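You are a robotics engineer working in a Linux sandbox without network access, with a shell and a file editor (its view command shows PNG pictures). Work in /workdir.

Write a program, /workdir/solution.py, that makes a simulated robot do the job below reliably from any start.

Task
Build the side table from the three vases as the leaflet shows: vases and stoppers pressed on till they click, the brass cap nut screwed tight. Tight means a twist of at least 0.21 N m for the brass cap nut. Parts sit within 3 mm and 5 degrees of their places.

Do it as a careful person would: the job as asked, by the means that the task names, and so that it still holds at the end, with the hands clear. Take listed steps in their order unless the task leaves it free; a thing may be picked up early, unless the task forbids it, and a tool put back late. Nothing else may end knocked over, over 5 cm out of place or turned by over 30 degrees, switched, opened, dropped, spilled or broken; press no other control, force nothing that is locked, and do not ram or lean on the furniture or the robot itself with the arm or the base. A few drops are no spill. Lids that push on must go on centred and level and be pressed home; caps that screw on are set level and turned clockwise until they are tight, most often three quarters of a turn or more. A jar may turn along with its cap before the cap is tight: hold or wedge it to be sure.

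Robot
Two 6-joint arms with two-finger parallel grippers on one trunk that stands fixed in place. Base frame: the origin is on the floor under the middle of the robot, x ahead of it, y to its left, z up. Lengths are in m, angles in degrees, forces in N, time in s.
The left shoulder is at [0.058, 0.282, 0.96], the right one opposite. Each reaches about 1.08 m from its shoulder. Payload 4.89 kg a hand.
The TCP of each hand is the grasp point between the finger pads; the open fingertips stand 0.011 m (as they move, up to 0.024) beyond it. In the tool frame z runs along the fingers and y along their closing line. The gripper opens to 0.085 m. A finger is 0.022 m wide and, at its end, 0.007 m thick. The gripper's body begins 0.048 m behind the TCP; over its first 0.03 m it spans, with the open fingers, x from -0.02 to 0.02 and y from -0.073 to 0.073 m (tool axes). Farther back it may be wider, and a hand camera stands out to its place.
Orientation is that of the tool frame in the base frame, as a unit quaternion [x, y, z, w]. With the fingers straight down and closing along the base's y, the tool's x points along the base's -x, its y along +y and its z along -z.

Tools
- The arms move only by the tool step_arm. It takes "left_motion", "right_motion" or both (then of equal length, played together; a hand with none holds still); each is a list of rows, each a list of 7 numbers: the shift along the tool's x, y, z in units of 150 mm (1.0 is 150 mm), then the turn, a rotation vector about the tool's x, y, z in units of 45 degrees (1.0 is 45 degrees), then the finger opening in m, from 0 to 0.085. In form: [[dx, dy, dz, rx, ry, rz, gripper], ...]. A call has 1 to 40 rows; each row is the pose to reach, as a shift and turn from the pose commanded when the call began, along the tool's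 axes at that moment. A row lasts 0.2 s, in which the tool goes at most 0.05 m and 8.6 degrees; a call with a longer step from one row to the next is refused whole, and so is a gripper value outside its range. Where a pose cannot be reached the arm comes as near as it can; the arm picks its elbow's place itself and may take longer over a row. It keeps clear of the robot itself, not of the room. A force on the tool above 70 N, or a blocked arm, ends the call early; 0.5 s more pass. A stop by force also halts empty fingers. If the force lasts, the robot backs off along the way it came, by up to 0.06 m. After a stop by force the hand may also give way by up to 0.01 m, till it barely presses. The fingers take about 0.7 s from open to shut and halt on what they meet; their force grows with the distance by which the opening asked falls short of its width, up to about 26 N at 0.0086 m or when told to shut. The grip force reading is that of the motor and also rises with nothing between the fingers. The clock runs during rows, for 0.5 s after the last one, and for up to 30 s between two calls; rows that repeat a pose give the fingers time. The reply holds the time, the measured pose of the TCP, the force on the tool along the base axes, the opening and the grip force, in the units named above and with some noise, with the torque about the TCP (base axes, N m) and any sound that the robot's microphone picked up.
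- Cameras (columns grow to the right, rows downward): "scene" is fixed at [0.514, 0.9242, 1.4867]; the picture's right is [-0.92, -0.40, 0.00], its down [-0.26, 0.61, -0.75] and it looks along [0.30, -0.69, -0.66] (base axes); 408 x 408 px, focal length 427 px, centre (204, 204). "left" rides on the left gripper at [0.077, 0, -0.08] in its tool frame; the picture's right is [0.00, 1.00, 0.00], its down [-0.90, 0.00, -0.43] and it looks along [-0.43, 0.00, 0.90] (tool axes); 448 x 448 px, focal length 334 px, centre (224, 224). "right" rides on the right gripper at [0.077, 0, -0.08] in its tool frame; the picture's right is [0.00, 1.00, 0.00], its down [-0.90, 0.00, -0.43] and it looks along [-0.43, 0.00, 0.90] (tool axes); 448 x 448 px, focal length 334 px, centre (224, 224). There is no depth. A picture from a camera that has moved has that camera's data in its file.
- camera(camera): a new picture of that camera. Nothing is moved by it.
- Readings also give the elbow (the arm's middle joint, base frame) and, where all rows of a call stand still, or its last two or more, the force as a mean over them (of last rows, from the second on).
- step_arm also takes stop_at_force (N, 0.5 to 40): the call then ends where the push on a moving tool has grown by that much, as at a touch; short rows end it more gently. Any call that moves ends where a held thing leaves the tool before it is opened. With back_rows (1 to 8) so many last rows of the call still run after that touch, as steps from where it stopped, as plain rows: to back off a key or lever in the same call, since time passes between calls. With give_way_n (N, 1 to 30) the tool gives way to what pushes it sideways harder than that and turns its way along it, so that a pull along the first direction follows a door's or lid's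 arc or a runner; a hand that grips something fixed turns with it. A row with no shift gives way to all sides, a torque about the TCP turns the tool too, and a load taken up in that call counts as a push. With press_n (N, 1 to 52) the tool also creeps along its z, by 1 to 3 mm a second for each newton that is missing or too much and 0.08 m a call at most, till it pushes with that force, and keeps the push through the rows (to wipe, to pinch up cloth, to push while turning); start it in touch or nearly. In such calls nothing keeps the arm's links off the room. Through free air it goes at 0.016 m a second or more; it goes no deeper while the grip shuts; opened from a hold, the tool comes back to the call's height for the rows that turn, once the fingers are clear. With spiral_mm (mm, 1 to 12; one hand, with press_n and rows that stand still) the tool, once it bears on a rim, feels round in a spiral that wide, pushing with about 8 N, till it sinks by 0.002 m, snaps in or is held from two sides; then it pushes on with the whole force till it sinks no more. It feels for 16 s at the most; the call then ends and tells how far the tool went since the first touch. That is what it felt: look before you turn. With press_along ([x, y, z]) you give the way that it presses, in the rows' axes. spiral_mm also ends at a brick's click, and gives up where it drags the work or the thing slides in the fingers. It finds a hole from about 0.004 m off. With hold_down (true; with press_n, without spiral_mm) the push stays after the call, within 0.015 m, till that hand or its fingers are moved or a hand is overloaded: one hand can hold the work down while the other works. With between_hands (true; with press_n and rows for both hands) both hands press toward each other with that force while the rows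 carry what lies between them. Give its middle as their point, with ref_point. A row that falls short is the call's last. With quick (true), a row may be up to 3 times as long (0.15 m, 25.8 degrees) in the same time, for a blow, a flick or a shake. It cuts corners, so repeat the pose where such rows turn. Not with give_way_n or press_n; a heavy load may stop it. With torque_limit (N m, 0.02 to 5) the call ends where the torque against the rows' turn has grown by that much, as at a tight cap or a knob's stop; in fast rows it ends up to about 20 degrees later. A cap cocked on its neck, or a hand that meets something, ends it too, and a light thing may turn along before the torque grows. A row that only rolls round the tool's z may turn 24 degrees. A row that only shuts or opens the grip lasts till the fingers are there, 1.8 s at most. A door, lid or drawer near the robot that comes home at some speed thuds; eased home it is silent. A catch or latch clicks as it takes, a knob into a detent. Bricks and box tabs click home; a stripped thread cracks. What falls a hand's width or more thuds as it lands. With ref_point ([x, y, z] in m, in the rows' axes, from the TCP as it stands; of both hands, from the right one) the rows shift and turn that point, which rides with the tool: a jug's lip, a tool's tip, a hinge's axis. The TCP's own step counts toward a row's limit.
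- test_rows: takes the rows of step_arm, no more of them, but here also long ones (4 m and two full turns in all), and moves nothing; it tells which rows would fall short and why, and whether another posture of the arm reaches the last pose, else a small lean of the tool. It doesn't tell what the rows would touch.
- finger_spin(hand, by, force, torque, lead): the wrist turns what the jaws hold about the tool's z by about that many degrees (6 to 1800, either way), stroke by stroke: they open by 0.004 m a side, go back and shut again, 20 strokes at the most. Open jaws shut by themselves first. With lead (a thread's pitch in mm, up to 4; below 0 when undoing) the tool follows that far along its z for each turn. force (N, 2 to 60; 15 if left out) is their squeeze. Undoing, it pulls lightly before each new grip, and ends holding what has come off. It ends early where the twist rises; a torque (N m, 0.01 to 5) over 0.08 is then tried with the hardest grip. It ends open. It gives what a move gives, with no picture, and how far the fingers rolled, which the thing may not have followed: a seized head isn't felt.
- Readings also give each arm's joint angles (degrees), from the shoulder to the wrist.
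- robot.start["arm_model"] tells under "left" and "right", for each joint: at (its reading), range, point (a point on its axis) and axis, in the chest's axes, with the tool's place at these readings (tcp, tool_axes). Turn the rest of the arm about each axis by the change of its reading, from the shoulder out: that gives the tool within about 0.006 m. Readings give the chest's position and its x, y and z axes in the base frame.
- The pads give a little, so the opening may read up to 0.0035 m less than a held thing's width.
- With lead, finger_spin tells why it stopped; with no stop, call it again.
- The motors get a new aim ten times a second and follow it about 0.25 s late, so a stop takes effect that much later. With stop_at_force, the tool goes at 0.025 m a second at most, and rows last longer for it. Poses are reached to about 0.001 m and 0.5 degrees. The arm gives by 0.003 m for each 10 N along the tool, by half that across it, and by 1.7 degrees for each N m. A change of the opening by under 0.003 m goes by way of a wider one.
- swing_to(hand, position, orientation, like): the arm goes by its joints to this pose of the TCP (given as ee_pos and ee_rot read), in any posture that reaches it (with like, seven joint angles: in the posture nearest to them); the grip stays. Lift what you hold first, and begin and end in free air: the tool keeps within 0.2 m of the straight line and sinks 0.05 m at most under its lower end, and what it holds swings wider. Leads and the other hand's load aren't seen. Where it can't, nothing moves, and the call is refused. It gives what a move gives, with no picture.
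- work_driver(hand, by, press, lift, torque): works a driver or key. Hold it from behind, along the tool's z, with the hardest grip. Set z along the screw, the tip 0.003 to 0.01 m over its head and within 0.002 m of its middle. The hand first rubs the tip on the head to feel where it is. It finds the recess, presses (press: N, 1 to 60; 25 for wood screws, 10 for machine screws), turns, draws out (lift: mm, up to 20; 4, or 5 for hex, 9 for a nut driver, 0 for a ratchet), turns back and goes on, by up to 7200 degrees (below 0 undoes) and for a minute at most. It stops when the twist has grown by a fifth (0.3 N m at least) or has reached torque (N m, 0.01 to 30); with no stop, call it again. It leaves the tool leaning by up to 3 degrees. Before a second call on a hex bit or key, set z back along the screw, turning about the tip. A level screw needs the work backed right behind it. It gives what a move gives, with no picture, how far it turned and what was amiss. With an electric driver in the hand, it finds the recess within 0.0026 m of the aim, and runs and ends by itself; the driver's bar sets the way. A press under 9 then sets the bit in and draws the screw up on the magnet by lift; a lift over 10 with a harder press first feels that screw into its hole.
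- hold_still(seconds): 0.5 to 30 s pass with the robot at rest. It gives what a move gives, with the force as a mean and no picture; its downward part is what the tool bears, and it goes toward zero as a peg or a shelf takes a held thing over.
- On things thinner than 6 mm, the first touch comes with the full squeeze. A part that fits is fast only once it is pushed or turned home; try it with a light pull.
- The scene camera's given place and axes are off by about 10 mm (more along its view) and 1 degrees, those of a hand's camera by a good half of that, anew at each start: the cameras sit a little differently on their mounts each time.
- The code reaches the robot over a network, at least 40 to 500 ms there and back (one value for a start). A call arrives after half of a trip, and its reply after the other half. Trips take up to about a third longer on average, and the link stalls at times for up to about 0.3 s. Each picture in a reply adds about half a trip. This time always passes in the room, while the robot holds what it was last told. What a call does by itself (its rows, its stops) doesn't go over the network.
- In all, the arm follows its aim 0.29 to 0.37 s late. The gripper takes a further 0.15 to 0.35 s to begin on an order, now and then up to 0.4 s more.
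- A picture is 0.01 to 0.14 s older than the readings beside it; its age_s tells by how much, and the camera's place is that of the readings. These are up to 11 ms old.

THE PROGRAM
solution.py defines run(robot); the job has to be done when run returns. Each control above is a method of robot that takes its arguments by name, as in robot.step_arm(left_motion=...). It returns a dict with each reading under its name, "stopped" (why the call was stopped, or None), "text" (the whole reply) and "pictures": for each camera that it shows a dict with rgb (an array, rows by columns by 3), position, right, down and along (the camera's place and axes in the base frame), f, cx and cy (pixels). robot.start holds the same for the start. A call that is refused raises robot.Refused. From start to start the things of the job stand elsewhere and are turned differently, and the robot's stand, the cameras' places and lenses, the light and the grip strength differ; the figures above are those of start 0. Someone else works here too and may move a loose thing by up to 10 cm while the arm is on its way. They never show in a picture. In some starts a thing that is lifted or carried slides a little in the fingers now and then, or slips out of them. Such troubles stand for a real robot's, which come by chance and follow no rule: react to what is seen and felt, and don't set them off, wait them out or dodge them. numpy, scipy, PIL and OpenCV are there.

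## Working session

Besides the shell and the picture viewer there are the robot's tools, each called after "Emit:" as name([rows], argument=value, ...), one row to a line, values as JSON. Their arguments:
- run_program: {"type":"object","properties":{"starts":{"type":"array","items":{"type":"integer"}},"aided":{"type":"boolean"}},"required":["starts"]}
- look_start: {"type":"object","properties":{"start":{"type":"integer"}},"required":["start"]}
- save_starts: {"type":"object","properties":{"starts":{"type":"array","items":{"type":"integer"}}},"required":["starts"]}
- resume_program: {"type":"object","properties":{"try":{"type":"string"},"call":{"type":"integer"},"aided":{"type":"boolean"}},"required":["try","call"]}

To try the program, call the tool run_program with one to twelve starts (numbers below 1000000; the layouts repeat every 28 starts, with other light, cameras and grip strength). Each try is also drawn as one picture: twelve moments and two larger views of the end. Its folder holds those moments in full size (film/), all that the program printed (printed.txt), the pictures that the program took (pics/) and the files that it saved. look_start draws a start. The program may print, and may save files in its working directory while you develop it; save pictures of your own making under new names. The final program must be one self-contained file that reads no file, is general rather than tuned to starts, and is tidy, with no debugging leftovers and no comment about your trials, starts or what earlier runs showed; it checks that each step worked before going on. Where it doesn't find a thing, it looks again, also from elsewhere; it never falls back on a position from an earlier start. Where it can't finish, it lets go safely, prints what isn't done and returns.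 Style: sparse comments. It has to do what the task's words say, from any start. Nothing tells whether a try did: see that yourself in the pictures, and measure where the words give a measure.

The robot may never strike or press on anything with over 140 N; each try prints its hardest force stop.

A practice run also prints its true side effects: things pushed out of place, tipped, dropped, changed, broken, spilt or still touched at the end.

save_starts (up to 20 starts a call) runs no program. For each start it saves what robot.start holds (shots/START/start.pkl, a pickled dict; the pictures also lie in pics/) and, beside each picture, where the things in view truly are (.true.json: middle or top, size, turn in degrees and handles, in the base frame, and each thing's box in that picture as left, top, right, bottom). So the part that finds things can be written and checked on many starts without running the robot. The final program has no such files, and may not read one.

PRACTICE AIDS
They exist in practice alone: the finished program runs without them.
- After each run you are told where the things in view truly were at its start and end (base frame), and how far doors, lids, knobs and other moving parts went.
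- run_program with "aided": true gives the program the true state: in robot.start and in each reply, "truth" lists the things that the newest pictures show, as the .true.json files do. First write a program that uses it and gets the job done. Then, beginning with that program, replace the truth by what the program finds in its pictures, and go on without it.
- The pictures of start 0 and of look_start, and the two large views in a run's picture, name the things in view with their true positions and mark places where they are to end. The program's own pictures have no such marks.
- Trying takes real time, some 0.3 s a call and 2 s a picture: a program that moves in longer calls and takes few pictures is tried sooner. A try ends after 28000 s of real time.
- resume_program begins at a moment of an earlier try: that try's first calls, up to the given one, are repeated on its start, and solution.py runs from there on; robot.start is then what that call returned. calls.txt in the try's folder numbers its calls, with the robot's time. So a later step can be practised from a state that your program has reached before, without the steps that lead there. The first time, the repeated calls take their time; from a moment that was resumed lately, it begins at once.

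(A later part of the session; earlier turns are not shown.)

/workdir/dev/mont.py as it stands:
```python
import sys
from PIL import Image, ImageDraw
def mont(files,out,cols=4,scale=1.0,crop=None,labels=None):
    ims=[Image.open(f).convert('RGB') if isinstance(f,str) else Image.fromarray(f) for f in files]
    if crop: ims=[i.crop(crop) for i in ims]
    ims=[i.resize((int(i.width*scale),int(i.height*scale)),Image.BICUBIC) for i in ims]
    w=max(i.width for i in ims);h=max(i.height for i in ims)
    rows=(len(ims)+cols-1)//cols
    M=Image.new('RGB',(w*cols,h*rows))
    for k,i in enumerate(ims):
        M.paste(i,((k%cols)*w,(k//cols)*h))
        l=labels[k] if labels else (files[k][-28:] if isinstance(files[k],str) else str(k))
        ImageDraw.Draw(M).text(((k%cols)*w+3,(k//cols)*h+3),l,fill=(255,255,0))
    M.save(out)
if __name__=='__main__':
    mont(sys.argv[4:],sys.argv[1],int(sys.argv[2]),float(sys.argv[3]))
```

View /workdir/view/a.png

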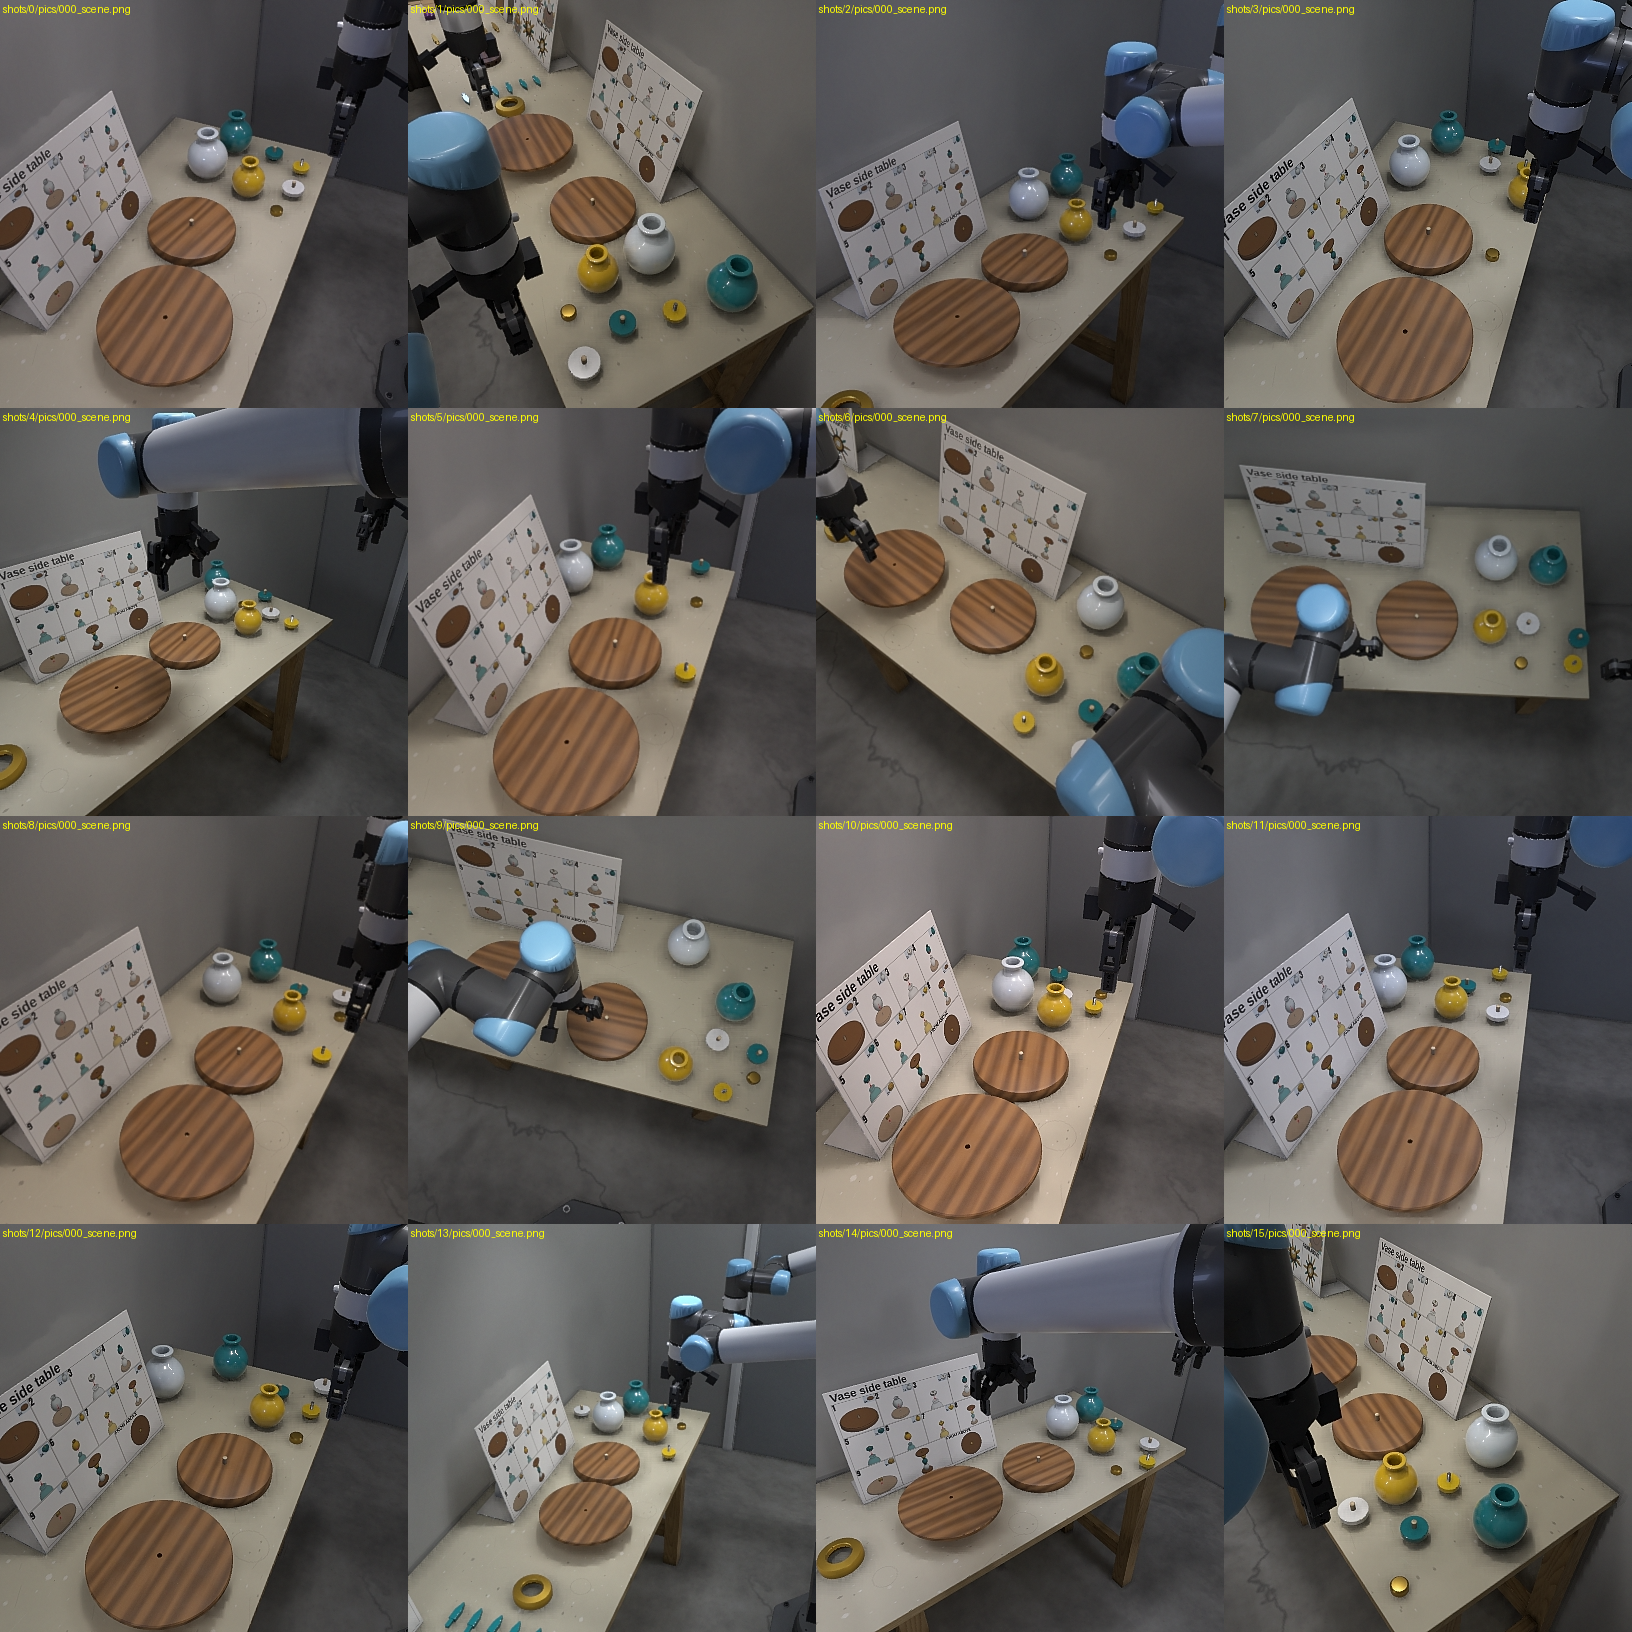

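```bash
cd /workdir; grep -o '"name": "leaflet[^}]*' shots/*/pics/*.true.json | awk -F/ '!s[$2]++' ; cat > dev/base.py <<'E'
import numpy as np, pickle, time
from scipy.spatial.transform import Rotation as Rot, Slerp
DOWN = Rot.from_quat([0,1,0,0])
def down(yaw=0, pitch=0):
    return Rot.from_euler('z',yaw,degrees=True)*Rot.from_euler('y',-pitch,degrees=True)*DOWN
class Arm:
    def __init__(s, robot, side):
        s.robot=robot; s.side=side; s.r=robot.start; s.grip=0.085
    @property
    def p(s): return np.array(s.r[s.side+'_ee_pos'])
    @property
    def R(s): return Rot.from_quat(s.r[s.side+'_ee_rot'])
    def log(s,tag=''):
        r=s.r;d=s.side
        print(tag,d,'t',r['clock'],r[d+'_ee_pos'],np.round((s.R*DOWN.inv()).as_euler('xyz',degrees=True),2),'F',r[d+'_force'],'T',r[d+'_torque'],'w',r[d+'_grip_width'],r[d+'_gripper_force'],'stop',r['stopped'],{k:v for k,v in r.items() if not k.startswith(('left_','right_','chest')) and k not in('text','pictures','truth','clock','stopped','arm_model')})
    def rows(s,rows,**kw):
        s.r=s.robot.step_arm(**{s.side+'_motion':[[float(x) for x in r] for r in rows]},**kw); s.log(str(kw) if kw else ''); return s.r
    def move(s,p=None,R=None,grip=None,step=0.04,**kw):
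        p0,R0=s.p,s.R
        p=p0 if p is None else np.array(p); R=R0 if R is None else R
        if grip is not None: s.grip=grip
        d=R0.inv().apply(p-p0); w=(R0.inv()*R).as_rotvec(degrees=True)
        n=int(max(1,np.ceil(np.linalg.norm(d)/step),np.ceil(np.linalg.norm(w)/8)))
        n=min(n,40)
        return s.rows([[*(d*k/n/0.15),*(w*k/n/45),s.grip] for k in range(1,n+1)],**kw)
    def hand(s,g):
        s.grip=g
        return s.rows([[0,0,0,0,0,0,g]]*2)
    def shot(s,name=None,cam=None):
        cam=cam or s.side
        r=s.robot.camera(camera=cam)
        if name: pickle.dump(r,open(name+'.pkl','wb'))
        return r
    def look(s,target,dist,yaw=0,pitch=0):
        R=down(yaw,pitch)
        cam=np.array(target)-dist*R.apply([-0.43,0,0.9])
        s.move(cam-R.apply([0.077,0,-0.08]),R)
E
cat dev/base.py > solution.py; cat >> solution.py <<'E'
def run(robot):
    T={t['name']:t for t in robot.start['truth']}
    print(T)
    L=Arm(robot,'left');R=Arm(robot,'right')
    lf=np.array(T['leaflet']['centre'])
    L.move(L.p+[0,0,0.08])
    print(L.r['text']); print(L.r.keys(), L.r['pictures'].keys())
    L.look(lf+[0,0,0.05],0.42,0,35); L.shot('leaf')
    for dy in (0.1,-0.1):
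        for dz in (0.10,0.0):
            L.look(lf+[0,dy,dz],0.24,0,35); L.shot()
    L.move([0.6,0.4,1.1],down())
    top=np.array(T['oak table top']['centre'])
    L.look(top+[0,0,0.03],0.42,0,20); L.shot('top0')
    L.look(top+[0,0,0.0],0.42,0,60); L.shot('top1')
    L.move([0.5,0.5,1.1],down())
    for n in ['white stopper','teal stopper','yellow stopper','brass cap nut','yellow vase','round table base']:
        c=np.array(T[n]['centre'])
        R.look(c+[0.02,0,0.0],0.27,0,-15); R.shot(n.replace(' ','_'))
    R.move([0.5,-0.2,1.0],down())
    for n in ['white stopper','brass cap nut']:
        c=np.array(T[n]['centre'])
        R.look(c+[0.0,0,0.01],0.19,0,55); R.shot(n.replace(' ','_')+'_side')
    R.look([0.62,0.07,0.78],0.19,0,55); R.shot('base_side')
E
```

```text
shots/1/pics/000_left.true.json:"name": "leaflet", "centre": [1.029, 0.231, 0.887], "size": [0.42, 0.121, 0.295], "yaw": -89.0, "tilt": 0, "foot_top_z": [0.74, 1.035], "box": [61, 369, 376, 448]
shots/11/pics/000_left.true.json:"name": "leaflet", "centre": [1.0, 0.231, 0.887], "size": [0.42, 0.121, 0.295], "yaw": -98.0, "tilt": 0, "foot_top_z": [0.74, 1.035], "box": [100, 331, 384, 448]
shots/14/pics/000_left.true.json:"name": "leaflet", "centre": [0.988, 0.467, 0.887], "size": [0.42, 0.121, 0.295], "yaw": -88.0, "tilt": 0, "foot_top_z": [0.74, 1.035], "box": [120, 301, 448, 448]
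shots/18/pics/000_left.true.json:"name": "leaflet", "centre": [1.102, 0.317, 0.887], "size": [0.42, 0.121, 0.295], "yaw": -89.0, "tilt": 0, "foot_top_z": [0.74, 1.035], "box": [90, 373, 383, 448]
shots/19/pics/000_left.true.json:"name": "leaflet", "centre": [1.026, 0.439, 0.887], "size": [0.42, 0.121, 0.295], "yaw": -92.0, "tilt": 0, "foot_top_z": [0.74, 1.035], "box": [58, 335, 398, 448]
shots/22/pics/000_left.true.json:"name": "leaflet", "centre": [0.99, 0.386, 0.887], "size": [0.42, 0.121, 0.295], "yaw": -100.0, "tilt": 0, "foot_top_z": [0.74, 1.035], "box": [118, 371, 407, 448]
shots/23/pics/000_left.true.json:"name": "leaflet", "centre": [0.984, 0.246, 0.887], "size": [0.42, 0.121, 0.295], "yaw": -87.0, "tilt": 0, "foot_top_z": [0.74, 1.035], "box": [14, 326, 347, 448]
shots/25/pics/000_left.true.json:"name": "leaflet", "centre": [0.994, 0.389, 0.887], "size": [0.42, 0.121, 0.295], "yaw": -85.0, "tilt": 0, "foot_top_z": [0.74, 1.035], "box": [172, 333, 448, 448]
shots/26/pics/000_left.true.json:"name": "leaflet", "centre": [0.973, 0.26, 0.887], "size": [0.42, 0.121, 0.295], "yaw": -90.0, "tilt": 0, "foot_top_z": [0.74, 1.035], "box": [81, 315, 448, 448]
shots/27/pics/000_left.true.json:"name": "leaflet", "centre": [0.99, 0.427, 0.887], "size": [0.42, 0.121, 0.295], "yaw": -81.0, "tilt": 0, "foot_top_z": [0.74, 1.035], "box": [200, 294, 448, 448]
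shots/4/pics/000_left.true.json:"name": "leaflet", "centre": [1.028, 0.297, 0.887], "size": [0.42, 0.121, 0.295], "yaw": -90.0, "tilt": 0, "foot_top_z": [0.74, 1.035], "box": [86, 329, 398, 448]
shots/5/pics/000_left.true.json:"name": "leaflet", "centre": [0.992, 0.3, 0.887], "size": [0.42, 0.121, 0.295], "yaw": -87.0, "tilt": 0, "foot_top_z": [0.74, 1.035], "box": [44, 315, 392, 448]
shots/6/pics/000_left.true.json:"name": "leaflet", "centre": [1.006, 0.196, 0.887], "size": [0.42, 0.121, 0.295], "yaw": -92.0, "tilt": 0, "foot_top_z": [0.74, 1.035], "box": [69, 354, 342, 448]
shots/7/pics/000_left.true.json:"name": "leaflet", "centre": [1.027, 0.259, 0.887], "size": [0.42, 0.121, 0.295], "yaw": -94.0, "tilt": 0, "foot_top_z": [0.74, 1.035], "box": [119, 353, 442, 448]
shots/9/pics/000_left.true.json:"name": "leaflet", "centre": [0.998, 0.32, 0.887], "size": [0.42, 0.121, 0.295], "yaw": -91.0, "tilt": 0, "foot_top_z": [0.74, 1.035], "box": [193, 351, 448, 448]
```

Emit:
run_program(starts=[1], aided=true)

```text
start 1: the program ran to its end; ended at 54 s after 36 calls; force stops 0; side effects: none; picture: runs/003_start1/film.png
truly, at the start (base frame, m): round table base middle [0.814, 0.074, 0.763], turned -81.0 degrees; oak table top middle [0.75, 0.35, 0.796], turned -90.0 degrees; white vase middle [0.855, -0.119, 0.806], turned -93.0 degrees; white stopper middle [0.633, -0.267, 0.762], turned -35.0 degrees; teal vase middle [0.951, -0.273, 0.799], turned 118.0 degrees; teal stopper middle [0.73, -0.231, 0.762], turned 149.0 degrees; yellow vase middle [0.735, -0.115, 0.792], turned -90.0 degrees; yellow stopper middle [0.831, -0.256, 0.764], turned 33.0 degrees; brass cap nut middle [0.65, -0.155, 0.748], turned 43.0 degrees; leaflet middle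 [1.029, 0.231, 0.887], turned -89.0 degrees; gold bezel middle [0.775, 0.61, 0.752], turned -90.0 degrees
truly, at the end (base frame, m): round table base middle [0.814, 0.074, 0.763], turned -81.0 degrees; oak table top middle [0.75, 0.35, 0.796], turned -90.0 degrees; white vase middle [0.855, -0.119, 0.806], turned -93.0 degrees; white stopper middle [0.633, -0.267, 0.762], turned -35.0 degrees; teal vase middle [0.951, -0.273, 0.799], turned 118.0 degrees; teal stopper middle [0.73, -0.231, 0.762], turned 149.0 degrees; yellow vase middle [0.735, -0.115, 0.792], turned -90.0 degrees; yellow stopper middle [0.831, -0.256, 0.764], turned 33.0 degrees; brass cap nut middle [0.65, -0.155, 0.748], turned 43.0 degrees
 {'left hand out of reach, approached as far as the arm can': "row 5 (row 5: the arm would meet the robot's body; short by 0.009 m and 1.0 degrees)", "left joints allow a turn about the tool's z of": [160.0, -180.0]}
 left t 26.2 [0.4993, 0.4998, 1.1004] [ 0.12 -0.23 -0.34] F [-0.2, -0.2, -1.2] T [0.02, 0.01, 0.01] w 0.0852 0.1 stop None {"left joints allow a turn about the tool's z of": [140.0, -200.0]}
 right t 28.1 [0.6575, -0.2673, 0.9284] [ 0.   15.06  0.  ] F [-0.3, -0.1, 0.9] T [-0.02, 0.02, -0.04] w 0.0851 0.1 stop None {"right joints allow a turn about the tool's z of": [170.0, -170.0]}
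 right t 30.5 [0.7545, -0.2308, 0.9296] [ 0.   15.06  0.  ] F [-0.8, -1.1, 0.2] T [-0.02, 0.01, 0.01] w 0.0851 0.1 stop None {"right joints allow a turn about the tool's z of": [170.0, -180.0]}
 right t 32.9 [0.8556, -0.2565, 0.9327] [ 0.12 14.93  0.02] F [0.3, -0.5, -0.8] T [0.03, -0.02, 0.01] w 0.0851 0.2 stop None {"right joints allow a turn about the tool's z of": [170.0, -170.0]}
 right t 35.9 [0.6736, -0.155, 0.9161] [ 0.   14.82  0.  ] F [-0.8, -0.4, 0.7] T [-0.01, 0.01, 0.01] w 0.0851 0.0 stop None {"right joints allow a turn about the tool's z of": [160.0, -180.0]}
 right t 38.2 [0.7587, -0.1155, 0.9588] [ 0.   14.93  0.  ] F [0.9, 1.3, 0.2] T [-0.04, 0.0, -0.02] w 0.0851 0.0 stop None {"right joints allow a turn about the tool's z of": [160.0, -180.0]}
 right t 40.9 [0.7945, -0.0303, 0.9445] [ 0.   14.93  0.  ] F [0.2, 0.6, -0.9] T [0.01, -0.01, 0.01] w 0.0851 0.1 stop None {'right hand out of reach, approached as far as the arm can': 'row 3 (row 3: joint 3 at its end (1 is at the shoulder); short by 0.011 m and 0.0 degrees)', "right joints allow a turn about the tool's z of": [150.0, -190.0]}
 right t 44.7 [0.5003, -0.1988, 1.0008] [0.23 0.   0.  ] F [0.1, 0.8, -0.3] T [0.0, -0.01, -0.01] w 0.0851 0.1 stop None {"right joints allow a turn about the tool's z of": [160.0, -180.0]}
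 right t 47.3 [0.555, -0.2684, 0.8198] [ -0.8  -54.61   0.8 ] F [-0.1, -0.5, 0.9] T [0.01, 0.0, 0.02] w 0.0851 0.0 stop None {"right joints allow a turn about the tool's z of": [170.0, -170.0]}
 right t 49.9 [0.573, -0.1554, 0.8072] [  0.63 -55.28  -0.46] F [0.2, -0.5, -0.7] T [-0.01, -0.01, -0.02] w 0.0851 0.1 stop None {"right joints allow a turn about the tool's z of": [160.0, -180.0]}
 right t 52.9 [0.5429, 0.071, 0.8291] [ -0.7  -55.03   0.11] F [0.1, 0.9, 0.5] T [-0.05, 0.01, -0.01] w 0.0851 0.0 stop None {"right joints allow a turn about the tool's z of": [140.0, -200.0]}
```

```bash
cd /workdir; ls -R runs/003_start1; cat runs/003_start1/printed.txt | cut -c1-600 | head -70; cat runs/003_start1/calls.txt | cut -c1-200| head -20
```

```text
runs/003_start1:
base_side.pkl
brass_cap_nut.pkl
brass_cap_nut_side.pkl
calls.txt
film
film.png
leaf.pkl
pics
printed.txt
round_table_base.pkl
solution.py
teal_stopper.pkl
top0.pkl
top1.pkl
white_stopper.pkl
white_stopper_side.pkl
yellow_stopper.pkl
yellow_vase.pkl

runs/003_start1/film:
00_0s.png
01_7s.png
02_12s.png
03_12s.png
04_19s.png
05_26s.png
06_33s.png
07_38s.png
08_45s.png
09_45s.png
10_50s.png
11_54s.png

runs/003_start1/pics:
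000_left.json
000_left.png
000_right.json
000_right.png
000_scene.json
000_scene.png
003_left.json
003_left.png
006_left.json
006_left.png
008_left.json
008_left.png
011_left.json
011_left.png
013_left.json
013_left.png
017_left.json
017_left.png
019_left.json
019_left.png
023_right.json
023_right.png
025_right.json
025_right.png
028_right.json
028_right.png
030_right.json
030_right.png
033_right.json
033_right.png
035_right.json
035_right.png
039_right.json
039_right.png
042_right.json
042_right.png
044_right.json
044_right.png
{'round table base': {'name': 'round table base', 'centre': [0.814, 0.074, 0.763], 'size': [0.21, 0.21, 0.046], 'yaw': -81.0, 'tilt': 0, 'foot_top_z': [0.74, 0.786]}, 'oak table top': {'name': 'oak table top', 'centre': [0.75, 0.35, 0.796], 'size': [0.25, 0.25, 0.012], 'yaw': -90.0, 'tilt': 0, 'foot_top_z': [0.79, 0.802]}, 'white vase': {'name': 'white vase', 'centre': [0.855, -0.119, 0.806], 'size': [0.11, 0.11, 0.132], 'yaw': -93.0, 'tilt': 0, 'foot_top_z': [0.74, 0.872]}, 'white stopper': {'name': 'white stopper', 'centre': [0.633, -0.267, 0.762], 'size': [0.058, 0.058, 0.045], 'yaw': -35.0
 left t 1.5 [0.6493, 0.2643, 1.0916] [ 0.   -0.11  0.  ] F [0.9, -0.1, -0.1] T [-0.01, 0.0, -0.01] w 0.0852 0.0 stop None {"left joints allow a turn about the tool's z of": [170.0, -170.0]}
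clock: 1.5
left_ee_pos: [0.6493, 0.2643, 1.0916]
left_ee_rot: [0.0, 1.0, 0.0, 0.001]
left_force: [0.9, -0.1, -0.1]
left_torque: [-0.01, 0.0, -0.01]
left_grip_width: 0.0852
left_gripper_force: 0.0
left_joint angles: [2.1, 14.2, 0.0, 81.4, 95.7, 90.0, 2.1]
left_elbow: [0.1642, 0.4099, 1.3729]
right_ee_pos: [0.5423, -0.2573, 0.9883]
right_ee_rot: [0.0, 1.0, 0.0, 0.0]
right_force: [0.4, 1.0, -0.1]
right_torque: [-0.02, 0.02, -0.02]
right_grip_width: 0.0851
right_gripper_force: 0.1
right_joint angles: [3.4, 4.1, 0.0, 109.0, 113.1, 90.0, 3.4]
right_elbow: [0.0919, -0.4128, 1.3818]
left joints allow a turn about the tool's z of: [170.0, -170.0]
chest position: [0.0001, 0.0001, 0.96]
chest axes: [[1.0, 0.0, 0.0], [0.0, 1.0, 0.0], [0.0, 0.0, 1.0]]
dict_keys(['stopped', 'text', 'clock', 'left_ee_pos', 'left_ee_rot', 'left_force', 'left_torque', 'left_grip_width', 'left_gripper_force', 'left_joint angles', 'left_elbow', 'right_ee_pos', 'right_ee_rot', 'right_force', 'right_torque', 'right_grip_width', 'right_gripper_force', 'right_joint angles', 'right_elbow', "left joints allow a turn about the tool's z of", 'chest position', 'chest axes', 'truth', 'pictures']) dict_keys([])
 left t 3.8 [0.7734, 0.2314, 1.1208] [ -0.17 -34.8    0.17] F [0.6, 0.3, -0.2] T [-0.01, 0.01, -0.01] w 0.0852 0.0 stop None {"left joints allow a turn about the tool's z of": [180.0, -170.0]}
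 left t 6.5 [0.9301, 0.3304, 1.0851] [ -0.04 -34.8    0.13] F [0.7, 0.2, 0.3] T [0.0, 0.04, -0.04] w 0.0852 0.0 stop None {"left joints allow a turn about the tool's z of": [170.0, -170.0]}
 left t 8.9 [0.9305, 0.3305, 0.984] [  0.22 -35.27  -0.31] F [-0.7, 0.2, -0.2] T [0.0, -0.01, 0.01] w 0.0852 0.1 stop None {"left joints allow a turn about the tool's z of": [170.0, -170.0]}
 left t 12.0 [0.9288, 0.1316, 1.0815] [  0.35 -35.06  -0.35] F [0.6, -0.4, 0.1] T [0.05, -0.03, 0.04] w 0.0852 0.0 stop None {"left joints allow a turn about the tool's z of": [180.0, -160.0]}
 left t 14.3 [0.9288, 0.1302, 0.984] [ -0.39 -35.16   0.49] F [0.1, 0.1, -0.2] T [-0.03, 0.0, 0.01] w 0.0852 0.1 stop None {"left joints allow a turn about the tool's z of": [180.0, -160.0]}
 left t 18.6 [0.6016, 0.4016, 1.1003] [ 0.    0.   -0.11] F [0.3, -0.2, -0.2] T [0.0, -0.02, 0.05] w 0.0852 0.0 stop None {"left joints allow a turn about the tool's z of": [160.0, -180.0]}
 left t 20.2 [0.5502, 0.3502, 1.071] [  0.1  -19.45   0.1 ] F [-0.4, -0.3, 0.1] T [-0.01, -0.02, -0.01] w 0.0852 0.0 stop None {"left joints allow a turn about the tool's z of": [160.0, -180.0]}
 left t 23.1 [0.4774, 0.3493, 0.9244] [ -0.22 -47.18   0.22] F [1.0, 0.3, -0.3] T [0.02, -0.02, 0.0] w 0.0852 0.0 stop None {'left hand out of reach, approached as far as the arm can': "row 5 (row 5: the arm would meet the robot's body; short by 0.009 m and 1.0 degrees)", "left joints allow a turn about the tool's z of": [160.0, -180.0]}
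 left t 26.2 [0.4993, 0.4998, 1.1004] [ 0.12 -0.23 -0.34] F [-0.2, -0.2, -1.2] T [0.02, 0.01, 0.01] w 0.0852 0.1 stop None {"left joints allow a turn about the tool's z of": [140.0, -200.0]}
 right t 28.1 [0.6575, -0.2673, 0.9284] [ 0.   15.06  0.  ] F [-0.3, -0.1, 0.9] T [-0.02, 0.02, -0.04] w 0.0851 0.1 stop None {"right joints allow a turn about the tool's z of": [170.0, -170.0]}
 right t 30.5 [0.7545, -0.2308, 0.9296] [ 0.   15.06  0.  ] F [-0.8, -1.1, 0.2] T [-0.02, 0.01, 0.01] w 0.0851 0.1 stop None {"right joints allow a turn about the tool's z of": [170.0, -180.0]}
 right t 32.9 [0.8556, -0.2565, 0.9327] [ 0.12 14.93  0.02] F [0.3, -0.5, -0.8] T [0.03, -0.02, 0.01] w 0.0851 0.2 stop None {"right joints allow a turn about the tool's z of": [170.0, -170.0]}
 right t 35.9 [0.6736, -0.155, 0.9161] [ 0.   14.82  0.  ] F [-0.8, -0.4, 0.7] T [-0.01, 0.01, 0.01] w 0.0851 0.0 stop None {"right joints allow a turn about the tool's z of": [160.0, -180.0]}
 right t 38.2 [0.7587, -0.1155, 0.9588] [ 0.   14.93  0.  ] F [0.9, 1.3, 0.2] T [-0.04, 0.0, -0.02] w 0.0851 0.0 stop None {"right joints allow a turn about the tool's z of": [160.0, -180.0]}
 right t 40.9 [0.7945, -0.0303, 0.9445] [ 0.   14.93  0.  ] F [0.2, 0.6, -0.9] T [0.01, -0.01, 0.01] w 0.0851 0.1 stop None {'right hand out of reach, approached as far as the arm can': 'row 3 (row 3: joint 3 at its end (1 is at the shoulder); short by 0.011 m and 0.0 degrees)', "right joints allow a turn about the tool's z of": [150.0, -190.0]}
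 right t 44.7 [0.5003, -0.1988, 1.0008] [0.23 0.   0.  ] F [0.1, 0.8, -0.3] T [0.0, -0.01, -0.01] w 0.0851 0.1 stop None {"right joints allow a turn about the tool's z of": [160.0, -180.0]}
 right t 47.3 [0.555, -0.2684, 0.8198] [ -0.8  -54.61   0.8 ] F [-0.1, -0.5, 0.9] T [0.01, 0.0, 0.02] w 0.0851 0.0 stop None {"right joints allow a turn about the tool's z of": [170.0, -170.0]}
 right t 49.9 [0.573, -0.1554, 0.8072] [  0.63 -55.28  -0.46] F [0.2, -0.5, -0.7] T [-0.01, -0.01, -0.02] w 0.0851 0.1 stop None {"right joints allow a turn about the tool's z of": [160.0, -180.0]}
 right t 52.9 [0.5429, 0.071, 0.8291] [ -0.7  -55.03   0.11] F [0.1, 0.9, 0.5] T [-0.05, 0.01, -0.01] w 0.0851 0.0 stop None {"right joints allow a turn about the tool's z of": [140.0, -200.0]}
1 1.5 s step_arm
2 3.8 s step_arm
3 4.2 s camera
4 6.5 s step_arm
5 7.0 s camera
6 8.9 s step_arm
7 9.4 s camera
8 12.0 s step_arm
9 12.4 s camera
10 14.3 s step_arm
11 14.8 s camera
12 18.6 s step_arm
13 20.2 s step_arm
14 20.7 s camera
15 23.1 s step_arm
16 23.5 s camera
17 26.2 s step_arm
18 28.1 s step_arm
19 28.7 s camera
20 30.5 s step_arm
```

```bash
cd /workdir; python3 - <<'E'
import sys; sys.path.insert(0,'dev')
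from mont import *
import numpy as np,glob
fs=sorted(glob.glob('runs/003_start1/pics/*_left.png'))[1:]
mont([np.array(Image.open(f).rotate(180)) for f in fs[1:5]],'view/a.png',2,2)
mont([np.array(Image.open(f).rotate(180)) for f in [fs[0]]+fs[5:]],'view/b.png',2,2)
fs=sorted(glob.glob('runs/003_start1/pics/*_right.png'))[1:]
mont([np.array(Image.open(f).rotate(180)) for f in fs],'view/c.png',3,1.4)
E
```

```text
(no output)
```

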